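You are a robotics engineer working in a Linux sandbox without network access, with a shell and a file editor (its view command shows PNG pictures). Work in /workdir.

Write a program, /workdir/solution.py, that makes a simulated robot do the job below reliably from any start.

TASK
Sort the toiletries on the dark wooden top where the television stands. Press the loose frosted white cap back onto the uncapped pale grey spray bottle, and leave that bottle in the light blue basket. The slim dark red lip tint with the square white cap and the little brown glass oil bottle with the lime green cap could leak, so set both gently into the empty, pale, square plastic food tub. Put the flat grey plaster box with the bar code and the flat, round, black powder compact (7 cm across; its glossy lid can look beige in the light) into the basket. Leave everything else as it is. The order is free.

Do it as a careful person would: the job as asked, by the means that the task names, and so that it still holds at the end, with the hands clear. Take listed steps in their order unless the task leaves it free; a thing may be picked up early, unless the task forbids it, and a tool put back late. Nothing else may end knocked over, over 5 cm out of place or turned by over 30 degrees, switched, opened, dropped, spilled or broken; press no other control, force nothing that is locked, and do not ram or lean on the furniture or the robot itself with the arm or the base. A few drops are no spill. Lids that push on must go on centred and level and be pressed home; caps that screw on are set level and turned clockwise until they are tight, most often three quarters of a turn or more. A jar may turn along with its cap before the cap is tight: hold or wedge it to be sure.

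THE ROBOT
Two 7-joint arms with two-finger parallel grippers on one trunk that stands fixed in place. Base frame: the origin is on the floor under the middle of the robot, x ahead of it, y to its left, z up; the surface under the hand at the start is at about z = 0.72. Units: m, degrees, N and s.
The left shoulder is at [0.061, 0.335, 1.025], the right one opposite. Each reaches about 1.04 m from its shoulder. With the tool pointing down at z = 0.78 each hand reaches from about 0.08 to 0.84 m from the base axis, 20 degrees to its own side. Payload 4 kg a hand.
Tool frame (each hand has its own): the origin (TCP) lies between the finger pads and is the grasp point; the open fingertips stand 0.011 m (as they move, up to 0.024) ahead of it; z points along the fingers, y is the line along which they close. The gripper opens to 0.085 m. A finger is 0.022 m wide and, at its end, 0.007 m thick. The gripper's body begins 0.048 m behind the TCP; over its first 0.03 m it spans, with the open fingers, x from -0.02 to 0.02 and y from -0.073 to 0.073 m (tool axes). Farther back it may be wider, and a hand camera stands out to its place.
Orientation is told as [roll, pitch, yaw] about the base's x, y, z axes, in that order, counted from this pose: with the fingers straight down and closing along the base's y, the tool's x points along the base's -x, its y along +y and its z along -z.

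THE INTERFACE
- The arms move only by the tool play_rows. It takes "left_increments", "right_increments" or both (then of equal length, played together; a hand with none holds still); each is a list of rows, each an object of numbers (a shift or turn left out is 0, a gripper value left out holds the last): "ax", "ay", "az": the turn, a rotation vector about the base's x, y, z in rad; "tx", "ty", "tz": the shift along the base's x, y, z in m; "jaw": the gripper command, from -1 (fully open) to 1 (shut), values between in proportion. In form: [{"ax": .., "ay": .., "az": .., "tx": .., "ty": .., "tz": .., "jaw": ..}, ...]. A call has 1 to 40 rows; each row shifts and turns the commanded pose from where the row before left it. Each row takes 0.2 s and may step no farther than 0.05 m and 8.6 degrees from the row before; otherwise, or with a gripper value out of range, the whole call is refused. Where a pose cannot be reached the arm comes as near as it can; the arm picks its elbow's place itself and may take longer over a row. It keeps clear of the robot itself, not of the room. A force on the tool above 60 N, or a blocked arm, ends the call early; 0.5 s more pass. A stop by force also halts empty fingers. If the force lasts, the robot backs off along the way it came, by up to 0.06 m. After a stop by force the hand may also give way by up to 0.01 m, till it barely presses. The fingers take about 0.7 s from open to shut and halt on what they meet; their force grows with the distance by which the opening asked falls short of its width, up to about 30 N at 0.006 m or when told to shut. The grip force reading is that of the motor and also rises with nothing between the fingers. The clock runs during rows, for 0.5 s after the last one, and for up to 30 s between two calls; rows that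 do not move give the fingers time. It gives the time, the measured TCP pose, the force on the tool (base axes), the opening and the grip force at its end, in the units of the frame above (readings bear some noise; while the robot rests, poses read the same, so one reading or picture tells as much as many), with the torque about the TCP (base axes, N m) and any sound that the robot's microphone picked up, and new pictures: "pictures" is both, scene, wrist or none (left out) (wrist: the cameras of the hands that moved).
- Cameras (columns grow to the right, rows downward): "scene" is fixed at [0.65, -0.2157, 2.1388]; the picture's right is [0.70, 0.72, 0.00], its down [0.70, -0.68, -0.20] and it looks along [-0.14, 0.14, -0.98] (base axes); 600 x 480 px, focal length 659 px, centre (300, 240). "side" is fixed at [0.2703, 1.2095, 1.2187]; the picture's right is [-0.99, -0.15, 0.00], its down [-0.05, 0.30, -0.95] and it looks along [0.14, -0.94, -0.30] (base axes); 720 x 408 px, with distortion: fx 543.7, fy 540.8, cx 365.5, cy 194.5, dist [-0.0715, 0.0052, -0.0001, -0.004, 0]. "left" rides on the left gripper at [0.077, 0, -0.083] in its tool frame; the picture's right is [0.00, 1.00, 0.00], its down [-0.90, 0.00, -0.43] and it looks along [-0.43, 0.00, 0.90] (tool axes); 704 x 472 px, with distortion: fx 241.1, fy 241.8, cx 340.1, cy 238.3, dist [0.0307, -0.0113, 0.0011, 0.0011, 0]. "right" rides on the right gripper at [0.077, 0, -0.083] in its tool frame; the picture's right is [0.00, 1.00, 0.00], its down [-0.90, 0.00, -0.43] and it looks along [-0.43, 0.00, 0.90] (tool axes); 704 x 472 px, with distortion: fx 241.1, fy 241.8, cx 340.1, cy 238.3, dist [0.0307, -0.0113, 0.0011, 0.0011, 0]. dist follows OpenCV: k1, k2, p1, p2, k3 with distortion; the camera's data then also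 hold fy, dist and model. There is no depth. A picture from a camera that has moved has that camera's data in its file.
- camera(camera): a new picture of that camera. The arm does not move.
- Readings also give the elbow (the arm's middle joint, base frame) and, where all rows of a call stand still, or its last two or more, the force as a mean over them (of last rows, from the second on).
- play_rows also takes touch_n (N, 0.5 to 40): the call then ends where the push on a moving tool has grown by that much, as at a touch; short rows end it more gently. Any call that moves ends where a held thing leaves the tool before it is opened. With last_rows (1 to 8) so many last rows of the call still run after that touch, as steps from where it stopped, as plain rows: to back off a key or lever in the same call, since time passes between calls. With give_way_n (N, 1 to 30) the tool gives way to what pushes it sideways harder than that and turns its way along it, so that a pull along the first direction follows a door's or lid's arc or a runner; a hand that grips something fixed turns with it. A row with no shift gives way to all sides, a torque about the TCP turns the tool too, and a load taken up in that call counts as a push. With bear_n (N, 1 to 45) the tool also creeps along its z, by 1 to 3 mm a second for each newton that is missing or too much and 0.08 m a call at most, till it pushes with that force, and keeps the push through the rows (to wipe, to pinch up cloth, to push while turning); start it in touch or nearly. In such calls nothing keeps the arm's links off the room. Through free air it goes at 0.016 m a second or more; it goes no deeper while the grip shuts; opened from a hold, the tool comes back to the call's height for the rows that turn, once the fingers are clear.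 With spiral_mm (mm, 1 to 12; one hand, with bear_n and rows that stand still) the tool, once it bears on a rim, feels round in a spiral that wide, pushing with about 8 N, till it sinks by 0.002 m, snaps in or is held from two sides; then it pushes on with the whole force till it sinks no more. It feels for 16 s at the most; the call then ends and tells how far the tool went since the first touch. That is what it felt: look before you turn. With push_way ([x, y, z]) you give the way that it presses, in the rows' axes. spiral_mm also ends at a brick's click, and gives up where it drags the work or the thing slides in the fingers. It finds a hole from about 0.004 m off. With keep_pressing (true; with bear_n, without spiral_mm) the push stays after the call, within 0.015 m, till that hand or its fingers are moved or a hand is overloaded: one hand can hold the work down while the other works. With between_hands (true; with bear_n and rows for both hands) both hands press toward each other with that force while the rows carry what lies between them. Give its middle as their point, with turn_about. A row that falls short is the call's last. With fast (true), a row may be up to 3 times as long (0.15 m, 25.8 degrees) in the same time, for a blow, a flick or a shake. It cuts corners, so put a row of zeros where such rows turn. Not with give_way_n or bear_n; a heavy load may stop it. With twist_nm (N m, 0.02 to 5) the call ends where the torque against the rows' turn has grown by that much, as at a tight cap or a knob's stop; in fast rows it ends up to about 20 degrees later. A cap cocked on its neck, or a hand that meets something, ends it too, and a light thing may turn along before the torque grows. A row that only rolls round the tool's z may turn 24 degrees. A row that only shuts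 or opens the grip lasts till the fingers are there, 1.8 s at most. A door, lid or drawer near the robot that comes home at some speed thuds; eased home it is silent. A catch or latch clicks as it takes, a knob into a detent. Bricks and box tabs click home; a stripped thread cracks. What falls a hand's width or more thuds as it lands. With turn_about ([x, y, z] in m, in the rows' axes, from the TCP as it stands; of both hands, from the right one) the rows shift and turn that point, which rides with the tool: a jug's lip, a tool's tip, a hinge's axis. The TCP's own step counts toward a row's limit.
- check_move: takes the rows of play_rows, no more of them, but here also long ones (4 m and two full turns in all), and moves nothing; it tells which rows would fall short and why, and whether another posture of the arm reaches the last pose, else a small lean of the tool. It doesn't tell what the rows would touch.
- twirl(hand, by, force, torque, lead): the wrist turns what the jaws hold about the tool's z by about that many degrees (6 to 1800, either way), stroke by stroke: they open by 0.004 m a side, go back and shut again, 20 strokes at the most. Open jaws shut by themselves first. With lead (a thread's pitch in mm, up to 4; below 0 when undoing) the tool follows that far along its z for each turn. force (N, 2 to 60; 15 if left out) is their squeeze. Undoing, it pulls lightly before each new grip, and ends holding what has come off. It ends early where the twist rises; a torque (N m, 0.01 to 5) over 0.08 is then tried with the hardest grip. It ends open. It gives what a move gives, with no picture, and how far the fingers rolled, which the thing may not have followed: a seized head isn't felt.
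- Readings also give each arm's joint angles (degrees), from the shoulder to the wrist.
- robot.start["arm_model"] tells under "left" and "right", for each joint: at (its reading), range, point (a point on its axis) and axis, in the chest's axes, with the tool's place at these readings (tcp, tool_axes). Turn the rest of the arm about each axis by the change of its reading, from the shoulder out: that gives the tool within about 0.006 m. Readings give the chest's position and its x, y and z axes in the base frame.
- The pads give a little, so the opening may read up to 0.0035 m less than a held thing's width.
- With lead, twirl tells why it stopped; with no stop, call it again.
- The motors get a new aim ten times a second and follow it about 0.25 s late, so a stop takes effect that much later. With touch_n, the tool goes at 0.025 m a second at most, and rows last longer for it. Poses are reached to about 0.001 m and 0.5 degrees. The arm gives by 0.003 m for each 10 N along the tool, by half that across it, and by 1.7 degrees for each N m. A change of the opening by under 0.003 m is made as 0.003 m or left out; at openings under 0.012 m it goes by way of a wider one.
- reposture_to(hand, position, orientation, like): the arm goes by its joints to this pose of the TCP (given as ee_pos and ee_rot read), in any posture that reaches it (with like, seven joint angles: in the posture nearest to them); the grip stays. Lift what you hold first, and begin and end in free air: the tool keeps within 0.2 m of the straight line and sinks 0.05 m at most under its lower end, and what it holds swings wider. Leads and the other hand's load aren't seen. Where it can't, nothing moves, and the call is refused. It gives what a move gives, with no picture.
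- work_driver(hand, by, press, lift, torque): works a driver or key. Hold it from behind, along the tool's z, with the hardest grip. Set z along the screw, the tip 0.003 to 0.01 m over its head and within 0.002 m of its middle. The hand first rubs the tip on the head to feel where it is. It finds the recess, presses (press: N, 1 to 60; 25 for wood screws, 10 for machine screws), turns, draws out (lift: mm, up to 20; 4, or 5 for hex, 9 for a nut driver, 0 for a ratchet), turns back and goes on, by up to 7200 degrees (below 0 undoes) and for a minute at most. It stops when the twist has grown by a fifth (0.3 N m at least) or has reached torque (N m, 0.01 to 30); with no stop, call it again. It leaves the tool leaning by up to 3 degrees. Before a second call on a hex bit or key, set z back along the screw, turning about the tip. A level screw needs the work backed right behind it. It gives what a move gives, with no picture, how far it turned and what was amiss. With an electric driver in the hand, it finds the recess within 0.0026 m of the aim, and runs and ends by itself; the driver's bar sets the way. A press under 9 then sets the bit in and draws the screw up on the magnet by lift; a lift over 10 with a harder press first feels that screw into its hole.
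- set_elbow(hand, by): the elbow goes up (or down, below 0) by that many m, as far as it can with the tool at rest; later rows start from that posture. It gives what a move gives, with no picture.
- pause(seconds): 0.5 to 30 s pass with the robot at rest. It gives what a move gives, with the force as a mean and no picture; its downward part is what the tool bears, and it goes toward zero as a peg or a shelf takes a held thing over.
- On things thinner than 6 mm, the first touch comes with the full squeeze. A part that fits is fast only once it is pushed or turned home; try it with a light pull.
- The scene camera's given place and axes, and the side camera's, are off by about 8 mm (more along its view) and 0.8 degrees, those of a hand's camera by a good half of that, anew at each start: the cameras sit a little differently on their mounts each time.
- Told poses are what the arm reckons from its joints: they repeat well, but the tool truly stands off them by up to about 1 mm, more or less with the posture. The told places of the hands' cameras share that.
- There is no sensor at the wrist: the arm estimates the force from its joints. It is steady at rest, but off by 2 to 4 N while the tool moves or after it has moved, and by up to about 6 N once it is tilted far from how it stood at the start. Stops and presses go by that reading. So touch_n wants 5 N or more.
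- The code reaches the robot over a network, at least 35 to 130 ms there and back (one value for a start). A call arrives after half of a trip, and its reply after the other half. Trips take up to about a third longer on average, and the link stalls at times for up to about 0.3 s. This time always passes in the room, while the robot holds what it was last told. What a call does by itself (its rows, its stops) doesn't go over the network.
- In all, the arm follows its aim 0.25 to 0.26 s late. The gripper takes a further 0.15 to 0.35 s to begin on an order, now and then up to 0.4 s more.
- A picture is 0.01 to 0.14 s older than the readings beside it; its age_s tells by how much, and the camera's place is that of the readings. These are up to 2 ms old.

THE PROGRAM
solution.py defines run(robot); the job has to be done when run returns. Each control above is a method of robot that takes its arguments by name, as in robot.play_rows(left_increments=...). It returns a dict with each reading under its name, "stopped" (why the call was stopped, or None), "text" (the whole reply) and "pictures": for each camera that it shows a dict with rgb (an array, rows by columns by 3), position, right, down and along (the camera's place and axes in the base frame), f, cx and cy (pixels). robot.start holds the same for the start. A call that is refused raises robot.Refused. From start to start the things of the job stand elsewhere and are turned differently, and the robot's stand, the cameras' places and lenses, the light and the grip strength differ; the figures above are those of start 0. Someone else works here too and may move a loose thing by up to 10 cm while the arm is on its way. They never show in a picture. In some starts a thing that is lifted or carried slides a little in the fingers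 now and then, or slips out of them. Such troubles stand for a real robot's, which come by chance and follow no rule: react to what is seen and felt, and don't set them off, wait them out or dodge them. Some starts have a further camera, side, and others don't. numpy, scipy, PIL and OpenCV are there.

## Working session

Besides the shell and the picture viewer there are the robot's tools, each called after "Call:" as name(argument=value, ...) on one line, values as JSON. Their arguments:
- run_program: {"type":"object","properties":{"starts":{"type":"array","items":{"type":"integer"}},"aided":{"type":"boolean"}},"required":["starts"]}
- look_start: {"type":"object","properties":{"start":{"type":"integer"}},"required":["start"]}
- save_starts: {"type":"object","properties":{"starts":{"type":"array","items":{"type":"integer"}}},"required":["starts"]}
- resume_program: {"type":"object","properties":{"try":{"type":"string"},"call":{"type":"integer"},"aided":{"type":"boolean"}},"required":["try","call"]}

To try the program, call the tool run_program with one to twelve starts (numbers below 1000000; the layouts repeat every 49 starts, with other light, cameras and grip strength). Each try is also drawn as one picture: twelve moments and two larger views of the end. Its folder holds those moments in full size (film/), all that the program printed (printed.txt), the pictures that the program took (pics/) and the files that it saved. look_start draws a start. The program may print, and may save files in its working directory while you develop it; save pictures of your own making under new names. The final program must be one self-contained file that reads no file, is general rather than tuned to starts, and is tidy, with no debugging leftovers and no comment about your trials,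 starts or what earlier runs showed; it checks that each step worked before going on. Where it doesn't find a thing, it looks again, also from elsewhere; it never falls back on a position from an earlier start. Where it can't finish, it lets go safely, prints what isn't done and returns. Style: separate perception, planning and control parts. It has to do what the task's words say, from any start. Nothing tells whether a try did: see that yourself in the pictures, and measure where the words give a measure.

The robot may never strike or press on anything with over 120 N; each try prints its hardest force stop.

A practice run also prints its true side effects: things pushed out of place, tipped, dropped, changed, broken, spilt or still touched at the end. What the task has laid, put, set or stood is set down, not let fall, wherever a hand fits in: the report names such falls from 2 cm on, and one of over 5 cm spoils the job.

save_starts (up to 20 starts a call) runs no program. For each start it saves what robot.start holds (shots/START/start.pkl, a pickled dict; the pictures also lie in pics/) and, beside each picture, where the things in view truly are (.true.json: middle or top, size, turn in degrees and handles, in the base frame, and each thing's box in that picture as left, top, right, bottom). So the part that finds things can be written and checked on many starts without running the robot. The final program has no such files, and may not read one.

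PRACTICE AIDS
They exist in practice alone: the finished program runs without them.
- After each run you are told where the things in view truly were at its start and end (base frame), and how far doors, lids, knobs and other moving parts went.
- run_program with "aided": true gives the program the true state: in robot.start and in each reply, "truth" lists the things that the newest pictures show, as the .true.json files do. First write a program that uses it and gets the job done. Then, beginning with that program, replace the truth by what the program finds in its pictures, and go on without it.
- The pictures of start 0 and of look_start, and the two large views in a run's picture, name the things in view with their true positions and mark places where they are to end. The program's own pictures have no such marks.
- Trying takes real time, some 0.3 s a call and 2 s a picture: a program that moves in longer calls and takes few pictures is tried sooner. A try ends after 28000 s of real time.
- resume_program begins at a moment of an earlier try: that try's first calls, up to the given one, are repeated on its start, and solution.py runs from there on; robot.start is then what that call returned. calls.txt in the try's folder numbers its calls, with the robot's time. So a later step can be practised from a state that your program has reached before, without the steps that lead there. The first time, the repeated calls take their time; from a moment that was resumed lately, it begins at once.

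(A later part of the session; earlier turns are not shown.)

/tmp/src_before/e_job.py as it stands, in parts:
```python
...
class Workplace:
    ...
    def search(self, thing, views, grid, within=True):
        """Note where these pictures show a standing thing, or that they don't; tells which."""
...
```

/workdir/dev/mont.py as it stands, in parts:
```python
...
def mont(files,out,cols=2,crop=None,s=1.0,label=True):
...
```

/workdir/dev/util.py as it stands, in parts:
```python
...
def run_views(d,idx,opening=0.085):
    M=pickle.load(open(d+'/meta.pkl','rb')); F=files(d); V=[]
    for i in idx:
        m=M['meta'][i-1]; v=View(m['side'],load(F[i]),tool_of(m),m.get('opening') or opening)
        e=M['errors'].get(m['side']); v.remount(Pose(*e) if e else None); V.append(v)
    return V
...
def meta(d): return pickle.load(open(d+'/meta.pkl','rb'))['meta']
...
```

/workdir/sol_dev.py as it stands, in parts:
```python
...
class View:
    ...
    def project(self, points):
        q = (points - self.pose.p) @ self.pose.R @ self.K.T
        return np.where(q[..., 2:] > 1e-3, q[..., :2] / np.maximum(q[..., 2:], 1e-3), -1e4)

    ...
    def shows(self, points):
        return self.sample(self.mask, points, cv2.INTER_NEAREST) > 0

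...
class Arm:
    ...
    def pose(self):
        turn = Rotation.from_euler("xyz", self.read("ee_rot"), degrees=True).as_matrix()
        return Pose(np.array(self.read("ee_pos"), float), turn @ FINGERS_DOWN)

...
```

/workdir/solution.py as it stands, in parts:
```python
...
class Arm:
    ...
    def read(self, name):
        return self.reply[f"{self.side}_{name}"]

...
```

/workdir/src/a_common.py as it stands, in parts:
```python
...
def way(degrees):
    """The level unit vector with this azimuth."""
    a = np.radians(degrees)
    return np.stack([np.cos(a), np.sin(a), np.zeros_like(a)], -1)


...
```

Call:
run_program(starts=[2,3,5,6,7,8], aided=true)

```text
start 2: the program ran to its end; ended at 754 s after 785 calls; force stops 0; side effects: none; picture: runs/041_start2/film.png
truly, at the start (base frame, m): face mist bottle middle [0.553, -0.056, 0.779], turned -15.0 degrees; lip tint middle [0.639, 0.098, 0.757], turned -110.0 degrees; food box middle [0.889, 0.192, 0.745], turned -171.0 degrees; hair oil bottle middle [0.834, 0.113, 0.755], turned -135.0 degrees; powder compact middle [0.878, 0.358, 0.725], turned -109.0 degrees; plastic basket middle [0.596, 0.016, 0.774], turned -148.0 degrees; plaster box middle [0.361, -0.165, 0.729], turned -85.0 degrees; face mist bottle button middle [0.553, -0.056, 0.848], slid to -0.0 (shut 0.0, open 0.005); television middle [0.645, -0.241, 0.925], turned -135.0 degrees; body scrub tube middle [0.536, -0.012, 0.782], turned 144.0 degrees; day cream tube middle [0.533, 0.029, 0.78], turned 116.0 degrees; face wash tube middle [0.56, 0.048, 0.782], turned 95.0 degrees; lip tint cap middle [0.639, 0.098, 0.803], turned -110.0 degrees; face mist bottle cap middle [0.516, -0.148, 0.738], turned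 -135.0 degrees; pill box lid middle [0.407, -0.16, 0.732], turned to -0.0 degrees (shut 0.0, open 105.0); baby shoe middle [0.61, -0.001, 0.774]
truly, at the end (base frame, m): face mist bottle middle [0.553, -0.056, 0.779], turned -15.0 degrees; lip tint middle [0.709, 0.081, 0.729], turned 103.0 degrees; food box middle [0.889, 0.192, 0.745], turned -171.0 degrees; hair oil bottle middle [0.843, 0.131, 0.755], turned -118.0 degrees; powder compact middle [0.65, 0.002, 0.8], turned -171.0 degrees; plastic basket middle [0.596, 0.016, 0.774], turned -148.0 degrees; plaster box middle [0.658, -0.005, 0.82], turned -144.0 degrees; day cream tube middle [0.533, 0.029, 0.78], turned 116.0 degrees; face wash tube middle [0.56, 0.048, 0.782], turned 95.0 degrees; face mist bottle button middle [0.553, -0.056, 0.848], slid to -0.0 (shut 0.0, open 0.005); body scrub tube middle [0.536, -0.012, 0.782], turned 144.0 degrees; face wash tube cap middle [0.56, 0.048, 0.732], turned 95.0 degrees; baby shoe middle [0.609, 0.0, 0.774]; body scrub tube cap middle [0.536, -0.012, 0.732], turned 144.0 degrees; powder compact lid middle [0.652, -0.001, 0.809], turned to -0.0 degrees (shut 0.0, open 110.0); pill box lid middle [0.402, -0.163, 0.732], turned to -0.0 degrees (shut 0.0, open 105.0)
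truly, parts that move: face mist bottle button slides from 0 (shut) to 5 (open) mm: -0 at the start, -0 to -0 on the way, -0 at the end; pill box lid turns from 0 (shut) to 105 (open) degrees: -0 at the start, -0 to -0 on the way, -0 at the end; earbud case lid turns from 0 (shut) to 105 (open) degrees: -0 at the start, -0 to -0 on the way, -0 at the end; television power button slides from 0 (shut) to 2 (open) mm: -0 at the start, -0 to -0 on the way, -0 at the end; powder compact lid turns from 0 (shut) to 110 (open) degrees: -0 at the start, -0 to -0 on the way, -0 at the end; floss box lid turns from 0 (shut) to 105 (open) degrees: -0 at the start, -0 to -0 on the way, -0 at the end
Not done: cap onto the spray bottle (the cap was not found)
Not done: oil bottle into the tub (no way to take and place the oil bottle)
Not done: lip tint into the tub (the lip tint was not found)
t=754 hooks  [' 90.0 !! Trouble the cap slipped out of the fingers', '168.0 !! Trouble the oil bottle slipped out of the fingers', '261.7 !! Trouble the lip tint slipped out of the fingers', '352.5 !! Trouble the powder compact slipped out of the fingers', '441.9 !! Trouble the plaster box slipped out of the fingers', '489.1 !! Trouble the cap was not found']

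start 3: the program ran to its end; ended at 797 s after 788 calls; force stops 0; side effects: oil vial was dropped, not set down; picture: runs/041_start3/film.png
truly, at the start (base frame, m): face mist bottle middle [0.588, -0.021, 0.779], turned -15.0 degrees; lip tint middle [0.675, 0.133, 0.757], turned -110.0 degrees; food box middle [0.891, 0.25, 0.745], turned -56.0 degrees; hair oil bottle middle [0.87, 0.149, 0.755], turned -135.0 degrees; powder compact middle [0.744, 0.198, 0.725], turned 147.0 degrees; plastic basket middle [0.632, 0.052, 0.774], turned -148.0 degrees; plaster box middle [0.397, -0.13, 0.729], turned -85.0 degrees; television middle [0.68, -0.206, 0.925], turned -135.0 degrees; face mist bottle button middle [0.588, -0.021, 0.848], slid to -0.0 (shut 0.0, open 0.005); lip tint cap middle [0.675, 0.133, 0.803], turned -110.0 degrees; pill box lid middle [0.442, -0.125, 0.732], turned to -0.0 degrees (shut 0.0, open 105.0); pill box middle [0.442, -0.125, 0.724], turned -157.0 degrees; face mist bottle cap middle [0.552, -0.113, 0.738], turned -135.0 degrees; body scrub tube middle [0.571, 0.023, 0.782], turned 144.0 degrees; battery pack middle [0.436, -0.212, 0.728], turned -131.0 degrees; floss box lid middle [0.531, -0.2, 0.733], turned to -0.0 degrees (shut 0.0, open 105.0)
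truly, at the end (base frame, m): face mist bottle middle [0.588, -0.021, 0.779], turned -15.0 degrees; lip tint middle [0.675, 0.133, 0.757], turned -110.0 degrees; food box middle [0.888, 0.251, 0.745], turned -57.0 degrees; hair oil bottle middle [0.887, 0.25, 0.734], turned 5.0 degrees; powder compact middle [0.684, 0.037, 0.8], turned 174.0 degrees; plastic basket middle [0.632, 0.051, 0.774], turned -148.0 degrees; plaster box middle [0.674, 0.017, 0.82], turned 32.0 degrees; pill box lid middle [0.445, -0.124, 0.732], turned to -0.0 degrees (shut 0.0, open 105.0); face mist bottle button middle [0.588, -0.021, 0.848], slid to -0.0 (shut 0.0, open 0.005); pill box middle [0.445, -0.124, 0.724], turned -156.0 degrees; battery pack middle [0.436, -0.212, 0.728], turned -131.0 degrees; paper slip middle [0.488, -0.086, 0.72], its own corners [[0.498, -0.036, 0.72], [0.44, -0.103, 0.72], [0.478, -0.136, 0.72], [0.536, -0.069, 0.72]], 100% lying open; eraser middle [0.498, -0.193, 0.724], turned -130.0 degrees; body scrub tube middle [0.571, 0.023, 0.782], turned 144.0 degrees; hair pin middle [0.46, -0.255, 0.723], turned -139.0 degrees; television middle [0.68, -0.206, 0.925], turned -135.0 degrees
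truly, parts that move: face mist bottle button slides from 0 (shut) to 5 (open) mm: -0 at the start, -0 to -0 on the way, -0 at the end; pill box lid turns from 0 (shut) to 105 (open) degrees: -0 at the start, -0 to -0 on the way, -0 at the end; floss box lid turns from 0 (shut) to 105 (open) degrees: -0 at the start, -0 to -0 on the way, -0 at the end; powder compact lid turns from 0 (shut) to 110 (open) degrees: -0 at the start, -0 to -0 on the way, -0 at the end; television power button slides from 0 (shut) to 2 (open) mm: -0 at the start, -0 to -0 on the way, -0 at the end; earbud case lid turns from 0 (shut) to 105 (open) degrees: -0 at the start, -0 to -0 on the way, -0 at the end
Not done: cap onto the spray bottle (the cap was not found)
Not done: oil bottle into the tub (the oil bottle was not found)
Not done: lip tint into the tub (no way to take and place the lip tint)
t=797 hooks  [' 99.1 !! Trouble the cap slipped out of the fingers', '173.5 !! Trouble the oil bottle slipped out of the fingers', '226.6 !! Trouble no way to take and place the lip tint', '333.4 !! Trouble the powder compact slipped out of the fingers', '420.5 !! Trouble the plaster box slipped out of the fingers', '471.9 !! Trouble the cap was not found']

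start 5: the program ran to its end; ended at 807 s after 777 calls; force stops 0; side effects: none; picture: runs/041_start5/film.png
truly, at the start (base frame, m): face mist bottle middle [0.553, -0.056, 0.779], turned -15.0 degrees; lip tint middle [0.639, 0.098, 0.757], turned -110.0 degrees; food box middle [0.774, 0.244, 0.745], turned -93.0 degrees; hair oil bottle middle [0.834, 0.113, 0.755], turned -135.0 degrees; powder compact middle [0.891, 0.328, 0.725], turned -23.0 degrees; plastic basket middle [0.596, 0.016, 0.774], turned -148.0 degrees; plaster box middle [0.361, -0.165, 0.729], turned -85.0 degrees; television middle [0.645, -0.241, 0.925], turned -135.0 degrees; face mist bottle button middle [0.553, -0.056, 0.848], slid to -0.0 (shut 0.0, open 0.005); body scrub tube middle [0.536, -0.012, 0.782], turned 144.0 degrees; pill box lid middle [0.407, -0.16, 0.732], turned to -0.0 degrees (shut 0.0, open 105.0); face mist bottle cap middle [0.516, -0.148, 0.738], turned -135.0 degrees; pill box middle [0.407, -0.16, 0.724], turned -157.0 degrees; floss box lid middle [0.496, -0.235, 0.733], turned to -0.0 degrees (shut 0.0, open 105.0); paper slip middle [0.453, -0.122, 0.72], its own corners [[0.463, -0.072, 0.72], [0.405, -0.138, 0.72], [0.443, -0.171, 0.72], [0.5, -0.105, 0.72]], 100% lying open; eraser middle [0.462, -0.228, 0.724], turned -130.0 degrees
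truly, at the end (base frame, m): face mist bottle middle [0.553, -0.056, 0.779], turned -15.0 degrees; lip tint middle [0.754, 0.233, 0.757], turned -170.0 degrees; food box middle [0.764, 0.248, 0.745], turned -85.0 degrees; hair oil bottle middle [0.777, 0.263, 0.758], turned -82.0 degrees; powder compact middle [1.026, 0.254, 0.726], turned -59.0 degrees; plastic basket middle [0.596, 0.016, 0.774], turned -148.0 degrees; plaster box middle [0.649, -0.004, 0.803], turned -58.0 degrees; face mist bottle button middle [0.553, -0.056, 0.848], slid to -0.0 (shut 0.0, open 0.005); pill box lid middle [0.409, -0.164, 0.732], turned to -0.0 degrees (shut 0.0, open 105.0); body scrub tube middle [0.536, -0.012, 0.782], turned 144.0 degrees; paper slip middle [0.455, -0.124, 0.721], its own corners [[0.465, -0.074, 0.72], [0.407, -0.14, 0.72], [0.444, -0.173, 0.72], [0.502, -0.108, 0.72]], 100% lying open; day cream tube middle [0.533, 0.029, 0.78], turned 116.0 degrees; television middle [0.645, -0.241, 0.925], turned -135.0 degrees; battery pack middle [0.401, -0.248, 0.728], turned -131.0 degrees; eraser middle [0.462, -0.228, 0.724], turned -130.0 degrees; floss box lid middle [0.496, -0.235, 0.733], turned to -0.0 degrees (shut 0.0, open 105.0)
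truly, parts that move: face mist bottle button slides from 0 (shut) to 5 (open) mm: -0 at the start, -0 to -0 on the way, -0 at the end; pill box lid turns from 0 (shut) to 105 (open) degrees: -0 at the start, -0 to -0 on the way, -0 at the end; floss box lid turns from 0 (shut) to 105 (open) degrees: -0 at the start, -0 to -0 on the way, -0 at the end; television power button slides from 0 (shut) to 2 (open) mm: -0 at the start, -0 to -0 on the way, -0 at the end; powder compact lid turns from 0 (shut) to 110 (open) degrees: -0 at the start, -0 to -0 on the way, -0 at the end; earbud case lid turns from 0 (shut) to 105 (open) degrees: -0 at the start, -0 to -0 on the way, -0 at the end
Not done: cap onto the spray bottle (the cap was not found)
Not done: powder compact into the basket (no way to take and place the powder compact)
t=807 hooks  [' 99.3 !! Trouble the cap slipped out of the fingers', '180.0 !! Trouble the oil bottle slipped out of the fingers', '281.0 !! Trouble the lip tint slipped out of the fingers', '376.5 !! Trouble the powder compact slipped out of the fingers', '472.2 !! Trouble the plaster box slipped out of the fingers', '525.3 !! Trouble the cap was not found']

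start 6: the program ran to its end; ended at 753 s after 745 calls; force stops 0; side effects: plaster box was let fall 4 cm into its place; picture: runs/041_start6/film.png
truly, at the start (base frame, m): face mist bottle middle [0.553, -0.056, 0.779], turned -15.0 degrees; lip tint middle [0.639, 0.098, 0.757], turned -110.0 degrees; food box middle [0.861, 0.323, 0.745], turned -116.0 degrees; hair oil bottle middle [0.834, 0.113, 0.755], turned -135.0 degrees; powder compact middle [0.743, 0.137, 0.725], turned 78.0 degrees; plastic basket middle [0.596, 0.016, 0.774], turned -148.0 degrees; plaster box middle [0.361, -0.165, 0.729], turned -85.0 degrees; television middle [0.645, -0.241, 0.925], turned -135.0 degrees; face mist bottle button middle [0.553, -0.056, 0.848], slid to -0.0 (shut 0.0, open 0.005); lip tint cap middle [0.639, 0.098, 0.803], turned -110.0 degrees; body scrub tube middle [0.536, -0.012, 0.782], turned 144.0 degrees; face mist bottle cap middle [0.516, -0.148, 0.738], turned -135.0 degrees; pill box lid middle [0.407, -0.16, 0.732], turned to -0.0 degrees (shut 0.0, open 105.0); face wash tube middle [0.56, 0.048, 0.782], turned 95.0 degrees; pill box middle [0.407, -0.16, 0.724], turned -157.0 degrees; day cream tube middle [0.533, 0.029, 0.78], turned 116.0 degrees
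truly, at the end (base frame, m): face mist bottle middle [0.553, -0.056, 0.779], turned -15.0 degrees; lip tint middle [0.867, 0.304, 0.757], turned 160.0 degrees; food box middle [0.861, 0.323, 0.745], turned -116.0 degrees; hair oil bottle middle [0.852, 0.341, 0.758], turned -127.0 degrees; powder compact middle [0.947, 0.136, 0.755], turned -39.0 degrees; plastic basket middle [0.596, 0.016, 0.774], turned -148.0 degrees; plaster box middle [0.374, -0.158, 0.736], turned -74.0 degrees; face mist bottle button middle [0.553, -0.056, 0.848], slid to -0.0 (shut 0.0, open 0.005); face mist bottle cap middle [0.553, -0.056, 0.843], turned -55.0 degrees; pill box lid middle [0.41, -0.159, 0.732], turned to -0.0 degrees (shut 0.0, open 105.0); paper slip middle [0.454, -0.119, 0.721], its own corners [[0.461, -0.069, 0.72], [0.407, -0.138, 0.72], [0.447, -0.169, 0.72], [0.501, -0.1, 0.72]], 100% lying open; body scrub tube middle [0.536, -0.012, 0.782], turned 144.0 degrees; day cream tube middle [0.533, 0.029, 0.78], turned 116.0 degrees; television middle [0.645, -0.241, 0.925], turned -135.0 degrees; battery pack middle [0.401, -0.248, 0.728], turned -131.0 degrees; eraser middle [0.462, -0.228, 0.724], turned -130.0 degrees
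truly, parts that move: face mist bottle button slides from 0 (shut) to 5 (open) mm: -0 at the start, -0 to -0 on the way, -0 at the end; pill box lid turns from 0 (shut) to 105 (open) degrees: -0 at the start, -0 to -0 on the way, -0 at the end; powder compact lid turns from 0 (shut) to 110 (open) degrees: -0 at the start, -0 to -0 on the way, -0 at the end; television power button slides from 0 (shut) to 2 (open) mm: -0 at the start, -0 to -0 on the way, -0 at the end; floss box lid turns from 0 (shut) to 105 (open) degrees: -0 at the start, -0 to -0 on the way, -0 at the end; earbud case lid turns from 0 (shut) to 105 (open) degrees: -0 at the start, -0 to -0 on the way, -0 at the end
Not done: powder compact into the basket (the powder compact slipped out of the fingers)
Not done: plaster box into the basket (the plaster box is not where it should be)
t=753 hooks T [' 94.7 !! Trouble the cap slipped out of the fingers', '186.6 !! Trouble the oil bottle slipped out of the fingers', '282.5 !! Trouble the lip tint slipped out of the fingers', '331.0 !! Trouble the powder compact was not found', '416.6 !! Trouble the plaster box slipped out of the fingers', '671.3 !! Trouble the powder compact slipped out of the fingers']

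start 7: the program ran to its end; ended at 741 s after 747 calls; force stops 0; side effects: none; picture: runs/041_start7/film.png
truly, at the start (base frame, m): face mist bottle middle [0.517, -0.091, 0.779], turned -15.0 degrees; lip tint middle [0.604, 0.062, 0.757], turned -110.0 degrees; food box middle [0.847, 0.265, 0.745], turned -113.0 degrees; hair oil bottle middle [0.799, 0.078, 0.755], turned -135.0 degrees; powder compact middle [0.682, 0.155, 0.725], turned -48.0 degrees; plastic basket middle [0.561, -0.019, 0.774], turned -148.0 degrees; plaster box middle [0.326, -0.201, 0.729], turned -85.0 degrees; face mist bottle button middle [0.517, -0.091, 0.848], slid to -0.0 (shut 0.0, open 0.005); television middle [0.609, -0.277, 0.925], turned -135.0 degrees; body scrub tube middle [0.5, -0.048, 0.782], turned 144.0 degrees; day cream tube middle [0.497, -0.006, 0.78], turned 116.0 degrees; face wash tube middle [0.525, 0.012, 0.782], turned 95.0 degrees; face mist bottle cap middle [0.481, -0.184, 0.738], turned -135.0 degrees; baby shoe middle [0.574, -0.036, 0.774]; pill box lid middle [0.371, -0.196, 0.732], turned to -0.0 degrees (shut 0.0, open 105.0); paper slip middle [0.417, -0.157, 0.72], its own corners [[0.427, -0.107, 0.72], [0.369, -0.174, 0.72], [0.407, -0.206, 0.72], [0.465, -0.14, 0.72]], 100% lying open
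truly, at the end (base frame, m): face mist bottle middle [0.517, -0.091, 0.779], turned -15.0 degrees; lip tint middle [0.855, 0.246, 0.757], turned -10.0 degrees; food box middle [0.847, 0.265, 0.745], turned -113.0 degrees; hair oil bottle middle [0.84, 0.282, 0.758], turned -153.0 degrees; powder compact middle [0.611, -0.036, 0.8], turned 74.0 degrees; plastic basket middle [0.561, -0.019, 0.774], turned -148.0 degrees; plaster box middle [0.609, -0.05, 0.82], turned 32.0 degrees; face mist bottle button middle [0.517, -0.091, 0.848], slid to -0.0 (shut 0.0, open 0.005); body scrub tube middle [0.5, -0.048, 0.782], turned 144.0 degrees; day cream tube middle [0.497, -0.006, 0.78], turned 116.0 degrees; pill box lid middle [0.369, -0.197, 0.732], turned to -0.0 degrees (shut 0.0, open 105.0); pill box middle [0.37, -0.197, 0.724], turned -154.0 degrees; paper slip middle [0.416, -0.157, 0.721], its own corners [[0.426, -0.107, 0.72], [0.369, -0.174, 0.72], [0.407, -0.207, 0.72], [0.464, -0.14, 0.72]], 100% lying open; television middle [0.609, -0.277, 0.925], turned -135.0 degrees; face wash tube middle [0.525, 0.012, 0.782], turned 95.0 degrees; body scrub tube cap middle [0.5, -0.048, 0.732], turned 144.0 degrees
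truly, parts that move: face mist bottle button slides from 0 (shut) to 5 (open) mm: -0 at the start, -0 to -0 on the way, -0 at the end; pill box lid turns from 0 (shut) to 105 (open) degrees: -0 at the start, -0 to -0 on the way, -0 at the end; powder compact lid turns from 0 (shut) to 110 (open) degrees: -0 at the start, -0 to -0 on the way, -0 at the end; television power button slides from 0 (shut) to 2 (open) mm: -0 at the start, -0 to -0 on the way, -0 at the end; floss box lid turns from 0 (shut) to 105 (open) degrees: -0 at the start, -0 to -0 on the way, -0 at the end; earbud case lid turns from 0 (shut) to 105 (open) degrees: -0 at the start, -0 to -0 on the way, -0 at the end
Not done: cap onto the spray bottle (the cap was not found)
t=741 hooks  [' 97.7 !! Trouble the cap slipped out of the fingers', '175.9 !! Trouble the oil bottle slipped out of the fingers', '264.5 !! Trouble the lip tint slipped out of the fingers', '364.2 !! Trouble the powder compact slipped out of the fingers', '450.7 !! Trouble the plaster box slipped out of the fingers', '503.5 !! Trouble the cap was not found']

start 8: the program ran to its end; ended at 745 s after 771 calls; force stops 0; side effects: face mist/cap on the floor; compact was dropped, not set down; powder compact was let fall 11 cm into its place; picture: runs/041_start8/film.png
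truly, at the start (base frame, m): face mist bottle middle [0.553, -0.056, 0.779], turned -15.0 degrees; lip tint middle [0.639, 0.098, 0.757], turned -110.0 degrees; food box middle [0.836, 0.307, 0.745], turned 126.0 degrees; hair oil bottle middle [0.834, 0.113, 0.755], turned -135.0 degrees; powder compact middle [0.88, 0.168, 0.725], turned 133.0 degrees; plastic basket middle [0.596, 0.016, 0.774], turned -148.0 degrees; plaster box middle [0.361, -0.165, 0.729], turned -85.0 degrees; television middle [0.645, -0.241, 0.925], turned -135.0 degrees; face mist bottle button middle [0.553, -0.056, 0.848], slid to -0.0 (shut 0.0, open 0.005); lip tint cap middle [0.639, 0.098, 0.803], turned -110.0 degrees; body scrub tube middle [0.536, -0.012, 0.782], turned 144.0 degrees; face mist bottle cap middle [0.516, -0.148, 0.738], turned -135.0 degrees; pill box lid middle [0.407, -0.16, 0.732], turned to -0.0 degrees (shut 0.0, open 105.0); face wash tube middle [0.56, 0.048, 0.782], turned 95.0 degrees; day cream tube middle [0.533, 0.029, 0.78], turned 116.0 degrees; pill box middle [0.407, -0.16, 0.724], turned -157.0 degrees
truly, at the end (base frame, m): face mist bottle middle [0.553, -0.056, 0.779], turned -15.0 degrees; lip tint middle [0.857, 0.304, 0.757], turned 0.0 degrees; food box middle [0.836, 0.307, 0.745], turned 126.0 degrees; hair oil bottle middle [0.818, 0.311, 0.758], turned -37.0 degrees; powder compact middle [0.88, 0.155, 0.726], turned 120.0 degrees; plastic basket middle [0.596, 0.016, 0.774], turned -148.0 degrees; plaster box middle [0.659, -0.002, 0.801], turned 37.0 degrees; day cream tube middle [0.533, 0.029, 0.78], turned 116.0 degrees; face wash tube middle [0.56, 0.048, 0.782], turned 95.0 degrees; face mist bottle button middle [0.553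, -0.056, 0.848], slid to -0.0 (shut 0.0, open 0.005); battery pack middle [0.401, -0.248, 0.728], turned -131.0 degrees; pill box lid middle [0.405, -0.161, 0.732], turned to -0.0 degrees (shut 0.0, open 105.0); body scrub tube middle [0.536, -0.012, 0.782], turned 144.0 degrees; pill box middle [0.405, -0.162, 0.724], turned -159.0 degrees; coat button middle [0.374, -0.333, 0.722], turned -135.0 degrees; finger ring middle [0.4, -0.319, 0.723], turned -135.0 degrees
truly, parts that move: face mist bottle button slides from 0 (shut) to 5 (open) mm: -0 at the start, -0 to -0 on the way, -0 at the end; pill box lid turns from 0 (shut) to 105 (open) degrees: -0 at the start, -0 to -0 on the way, -0 at the end; television power button slides from 0 (shut) to 2 (open) mm: -0 at the start, -0 to -0 on the way, -0 at the end; powder compact lid turns from 0 (shut) to 110 (open) degrees: -0 at the start, -0 to -0 on the way, -0 at the end; floss box lid turns from 0 (shut) to 105 (open) degrees: -0 at the start, -0 to -0 on the way, -0 at the end; earbud case lid turns from 0 (shut) to 105 (open) degrees: -0 at the start, -0 to -0 on the way, -0 at the end
Not done: cap onto the spray bottle (the cap was not found)
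Not done: powder compact into the basket (the powder compact slipped out of the fingers)
t=745 hooks  [' 97.3 !! Trouble the cap slipped out of the fingers', '175.9 !! Trouble the oil bottle slipped out of the fingers', '260.7 !! Trouble the lip tint slipped out of the fingers', '304.7 !! Trouble no way to take and place the powder compact', '402.6 !! Trouble the plaster box slipped out of the fingers', '450.5 !! Trouble the cap was not found']
```

```bash
cd /workdir; cp /tmp/final_v2.py solution.py; python - <<'E'
import glob,re
for d in sorted(glob.glob('runs/041_*')):
    L=open(d+'/log.txt').read().split('\n'); print(d)
    for i,l in enumerate(L):
        if 'INJECT' in l:
            name=l.split('INJECT ')[1].split(' [')[0]
            s=next((x for x in L[i:] if 'SURVEY' in x),'')
            m=re.search(r"\('%s', (.*?), (True|False)\)"%name,s)
            print('  ',l.split('INJECT')[1],s.split()[1] if s else '',m and m.groups())
E
grep -h -A2 "in hand" runs/041_*/log.txt | grep confirm | cut -c7-90 | head -30
```

```text
runs/041_start2
    cap [ 0.537 -0.081  0.883] SURVEY#37 ('([0.558, -0.155, 0.739], -50.0, 88)', 'False')
    oil bottle [0.85  0.137 0.796] SURVEY#60 ('([0.843, 0.131, 0.755], -118.0, 0)', 'True')
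    lip tint [0.737 0.138 0.836] SURVEY#82 ('([0.709, 0.081, 0.729], 103.0, 90)', 'False')
    powder compact [0.759 0.173 0.825] SURVEY#110 ('([0.759, 0.142, 0.726], -120.0, 0)', 'True')
    plaster box [ 0.437 -0.123  0.821] SURVEY#133 ('([0.488, -0.119, 0.729], -85.0, 180)', 'True')
runs/041_start3
    cap [0.571 0.016 0.884] SURVEY#38 ('([0.564, -0.027, 0.901], -130.0, 0)', 'False')
    oil bottle [0.883 0.205 0.797] SURVEY#62 ('([0.887, 0.25, 0.734], 5.0, 90)', 'False')
    powder compact [0.729 0.163 0.857] SURVEY#104 ('([0.74, 0.193, 0.726], 144.0, 0)', 'True')
    plaster box [ 0.434 -0.11   0.788] SURVEY#128 ('([0.404, -0.123, 0.729], -67.0, 0)', 'True')
runs/041_start5
    cap [ 0.538 -0.079  0.884] SURVEY#36 ('([0.636, -0.074, 0.739], -48.0, 90)', 'False')
    oil bottle [0.812 0.17  0.784] SURVEY#60 ('([0.813, 0.164, 0.755], -102.0, 0)', 'True')
    lip tint [0.64  0.099 0.81 ] SURVEY#83 ('([0.638, 0.099, 0.757], -105.0, 0)', 'True')
    powder compact [0.804 0.216 0.816] SURVEY#106 ('([1.026, 0.254, 0.726], -59.0, 0)', 'True')
    plaster box [ 0.409 -0.138  0.801] SURVEY#130 ('([0.399, -0.136, 0.74], -61.0, 21)', 'True')
runs/041_start6
    cap [ 0.516 -0.13   0.808] SURVEY#39 ('([0.512, -0.133, 0.738], -127.0, 0)', 'True')
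    oil bottle [0.858 0.25  0.794] SURVEY#62 ('([0.851, 0.215, 0.755], -120.0, 0)', 'True')
    lip tint [0.64  0.099 0.849] SURVEY#84 ('([0.64, 0.097, 0.757], -121.0, 0)', 'True')
    plaster box [ 0.389 -0.149  0.784] SURVEY#124 ('([0.374, -0.158, 0.736], -74.0, 18)', 'False')
    powder compact [0.709 0.058 0.861] SURVEY#172 ('([0.947, 0.136, 0.755], -39.0, 120)', 'False')
runs/041_start7
    cap [ 0.503 -0.11   0.883] SURVEY#36 ('([0.373, -0.353, 0.742], 108.0, 179)', 'False')
    oil bottle [0.818 0.171 0.781] SURVEY#58 ('([0.814, 0.145, 0.755], -122.0, 0)', 'True')
    lip tint [0.605 0.063 0.848] SURVEY#79 ('([0.602, 0.063, 0.757], -111.0, 0)', 'True')
    powder compact [0.697 0.066 0.807] SURVEY#106 ('([0.7, 0.065, 0.726], -45.0, 0)', 'True')
    plaster box [ 0.414 -0.149  0.833] SURVEY#129 ('([0.395, -0.151, 0.729], -25.0, 0)', 'True')
runs/041_start8
    cap [ 0.538 -0.076  0.884] SURVEY#37 ('([0.523, -0.124, 0.858], -132.0, 1)', 'False')
    oil bottle [0.838 0.159 0.777] SURVEY#60 ('([0.831, 0.143, 0.755], -111.0, 0)', 'True')
    lip tint [0.641 0.098 0.849] SURVEY#82 ('([0.639, 0.098, 0.757], -104.0, 0)', 'True')
    plaster box [ 0.446 -0.116  0.827] SURVEY#125 ('([0.439, -0.125, 0.729], -47.0, 0)', 'True')
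    powder compact [0.797 0.111 0.859] SURVEY#182 ('([0.88, 0.155, 0.726], 120.0, 0)', 'True')
confirm#196 basket True 0.91 1.00 err [-0.0, -0.4, 0.0] tilt 0
confirm#203 basket True 0.91 1.00 err [-0.2, -0.4, 0.0] tilt 0
confirm#192 basket True 0.96 1.00 err [-0.3, -0.8, 0.0] tilt 0
confirm#207 basket True 0.78 1.00 err [-0.6, -1.3, 0.0] tilt 0
confirm#155 tub True 0.93 1.00 err [1.5, 1.7, 0.0] tilt 0
confirm#162 tub True 0.99 1.00 err [2.3, 1.2, 0.0] tilt 0
confirm#193 basket True 0.88 1.00 err [0.5, 0.1, 0.0] tilt 0
confirm#129 spray bottle True 0.88 1.00 err [0.1, -0.1, -0.0] tilt None
confirm#134 tub True 1.00 1.00 err [0.8, -0.1, 0.0] tilt 0
confirm#141 tub True 0.98 1.00 err [1.1, 0.1, 0.0] tilt 0
confirm#153 tub True 1.00 1.00 err [0.9, 0.2, 0.0] tilt 0
confirm#160 tub True 1.00 1.00 err [1.0, 0.3, 0.0] tilt 0
confirm#167 basket True 0.99 1.00 err [0.9, 0.6, -0.0] tilt 0
confirm#174 basket True 0.93 1.00 err [-0.2, -0.0, -0.0] tilt 0
confirm#150 tub True 0.98 1.00 err [1.8, -0.2, 0.0] tilt 0
confirm#157 tub True 0.95 1.00 err [2.0, -0.8, 0.0] tilt 0
confirm#187 basket True 0.91 1.00 err [0.6, -1.2, -0.0] tilt 0
confirm#188 basket True 0.92 1.00 err [0.8, -1.2, -0.0] tilt 0
```

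```bash
cd /workdir; grep -E "compact" runs/041_start6/log.txt | cut -c1-130 | head -12; echo; grep -E "compact" runs/041_start8/log.txt | grep -v SURVEY| cut -c1-130 | head -14; echo; grep -E "oil" runs/041_start2/log.txt | grep -v SURVEY | cut -c1-130| tail -8;  grep -h "grip" runs/041_*/log.txt | grep -E "o0.06|o0.04" | cut -c1-120
```

```text
 45.2 locate powder compact False 0.56
145.6 locate powder compact False 0.56
242.7 locate powder compact False 0.56
331.0 locate powder compact False 0.57
331.0 !! Trouble the powder compact was not found
385.6 locate powder compact err [0.1, -0.8, 0.5] tilt 0 0.61
467.0 confirm#124 powder compact True 0.62 1.00 err [0.3, -0.3, 0.5] tilt 0
467.0 locate powder compact err [0.3, -0.3, 0.5] tilt 0 None
638.4 confirm#144 powder compact True 0.66 1.00 err [0.1, -0.5, 0.5] tilt 0
641.5 confirm#145 powder compact False 0.12 1.00 err [-66.9, 5.7, -0.5] tilt 0
647.5 confirm#148 powder compact False 0.19 1.00 err [-66.1, 6.5, -0.5] tilt 0
647.5 locate powder compact err [0.1, 0.1, -0.5] tilt 0 0.79

 43.3 locate powder compact err [1.1, -0.8, 0.5] tilt 0 0.82
138.7 confirm#37 powder compact True 0.86 1.00 err [0.9, -0.9, 0.5] tilt 0
138.7 locate powder compact err [0.9, -0.9, 0.5] tilt 0 None
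225.2 confirm#60 powder compact True 0.81 1.00 err [0.6, -1.2, 0.5] tilt 0
225.2 locate powder compact err [0.6, -1.2, 0.5] tilt 0 None
304.7 confirm#82 powder compact True 0.79 1.00 err [0.3, -0.7, 0.5] tilt 0
304.7 locate powder compact err [0.3, -0.7, 0.5] tilt 0 None
304.7 !! Trouble no way to take and place the powder compact
366.6 confirm#101 powder compact True 0.81 1.00 err [0.3, -0.8, 0.5] tilt 0
366.6 locate powder compact err [0.3, -0.8, 0.5] tilt 0 None
450.5 confirm#125 powder compact True 0.78 1.00 err [0.5, -0.4, 0.5] tilt 0
450.5 locate powder compact err [0.5, -0.4, 0.5] tilt 0 None
513.5 confirm#145 powder compact True 0.80 1.00 err [0.2, -0.8, 0.5] tilt 0
513.5 locate powder compact err [0.2, -0.8, 0.5] tilt 0 None

489.1 locate oil bottle err [1.1, -1.8, 2.0] tilt 0 None
550.5 confirm#153 oil bottle True 0.88 1.00 err [1.0, -2.0, 2.0] tilt 0
550.5 locate oil bottle err [1.0, -2.0, 2.0] tilt 0 None
550.5 !! Trouble no way to take and place the oil bottle
609.2 confirm#172 oil bottle True 0.93 1.00 err [1.0, -2.0, 2.0] tilt 0
609.2 locate oil bottle err [1.0, -2.0, 2.0] tilt 0 None
669.2 confirm#191 oil bottle True 0.95 1.00 err [1.0, -1.7, 2.0] tilt 0
669.2 locate oil bottle err [1.0, -1.7, 2.0] tilt 0 None
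341.4   grip l [0.8421, 0.3038, 0.7408] h-19 l16 q[-25, 58, 29] F[0.1, 1.1, 1.4] o0.0679/30
698.3   grip l [0.7581, 0.1412, 0.7407] h0 l16 q[13, 42, -25] F[0.6, 1.1, 0.3] o0.0676/29
323.4   grip l [0.7429, 0.2007, 0.7413] h-80 l24 q[-1, 55, 81] F[-2.2, 1.7, 1.7] o0.0676/24
706.7   grip l [0.7393, 0.196, 0.7421] h-80 l24 q[6, 56, 77] F[-1.1, 0.6, 2.0] o0.0671/24
366.1   grip l [0.8887, 0.3283, 0.7419] h19 l24 q[-9, 51, -22] F[0.2, 0.3, 3.4] o0.0676/32
781.7   grip r [0.3942, -0.1286, 0.7451] h114 l-20 q[29, 34, 44] F[-0.9, 0.2, 0.9] o0.0468/10
659.6   grip l [0.8057, 0.1344, 0.7424] h-49 l24 q[-18, 46, 53] F[0.3, 0.0, 2.0] o0.0680/31
356.2   grip l [0.6992, 0.0701, 0.7424] h-109 l31 q[-24, 76, 108] F[-2.1, -1.5, 1.6] o0.0672/23
671.3   grip l [0.701, 0.0705, 0.7415] h-100 l31 q[7, 64, 89] F[-0.7, -1.3, 1.7] o0.0680/23
```

```bash
cd /workdir; cat dev/chain_moved.py | head -40; python - <<'E'
from dev.util import *
ims=[]
for d,P,lo,hi in (('runs/041_start2',(0.843,0.131,0.75),135,200),('runs/041_start8',(0.88,0.168,0.73),1,22),('runs/041_start6',(0.743,0.137,0.73),1,22)):
    V=run_views(d,range(lo,min(hi,len(meta(d))))); P=np.array(P)
    v=min(V,key=lambda v:np.linalg.norm(v.pose.p-P)+(0 if v.shows(P[None]+0.04*way(np.arange(0,360,45.))).all() else 1))
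    u,w=v.project(P[None])[0].astype(int); im=cv2.copyMakeBorder(v.rgb[...,::-1],120,120,130,130,0)[w:w+240,u:u+260]
    ims.append(cv2.resize(im,None,fx=2,fy=2,interpolation=cv2.INTER_CUBIC))
mont(ims,'pics/m.png',3)
E
```

```text
from dev.chain import *
d=sys.argv[1]; w,V=replay(d); Wb=true_poses(d)[1]; del V
rng=np.random.default_rng(int(sys.argv[2]))
for s in range(49):
    room=moved_room(w.room,Wb,s); moves=[]
    for t in (TUB,CAP,OIL,COMPACT,PLASTERS):
        for _ in range(50):
            by=rng.uniform(0.03,0.1)*way(rng.uniform(0,360)); p=Pose(room.things[t].p+by,about_z(rng.uniform(-30,30))@room.things[t].R)
            foot=p.shifted(0.012*UP).apply(load_points(t))
            if room.gaps(foot,(t,)).min()>0.012 and room.depth(foot).min()>0.005 and not room.contains(BASKET,p.p) and (t is TUB or not room.contains(TUB,p.p)):
                room.things[t]=p; break
    where={t.name[:4]:(room.things[t].p[:2].round(2).tolist(),round(float(room.depth(room.things[t].p)),2)) for t in (TUB,CAP,OIL,COMPACT,PLASTERS)}
    out=chain(room,list(GOALS))
    if any('!!' in o or 'STOP' in o for o in out): print(s,*out,where if any('!!' in o for o in out) else '',flush=True)
```

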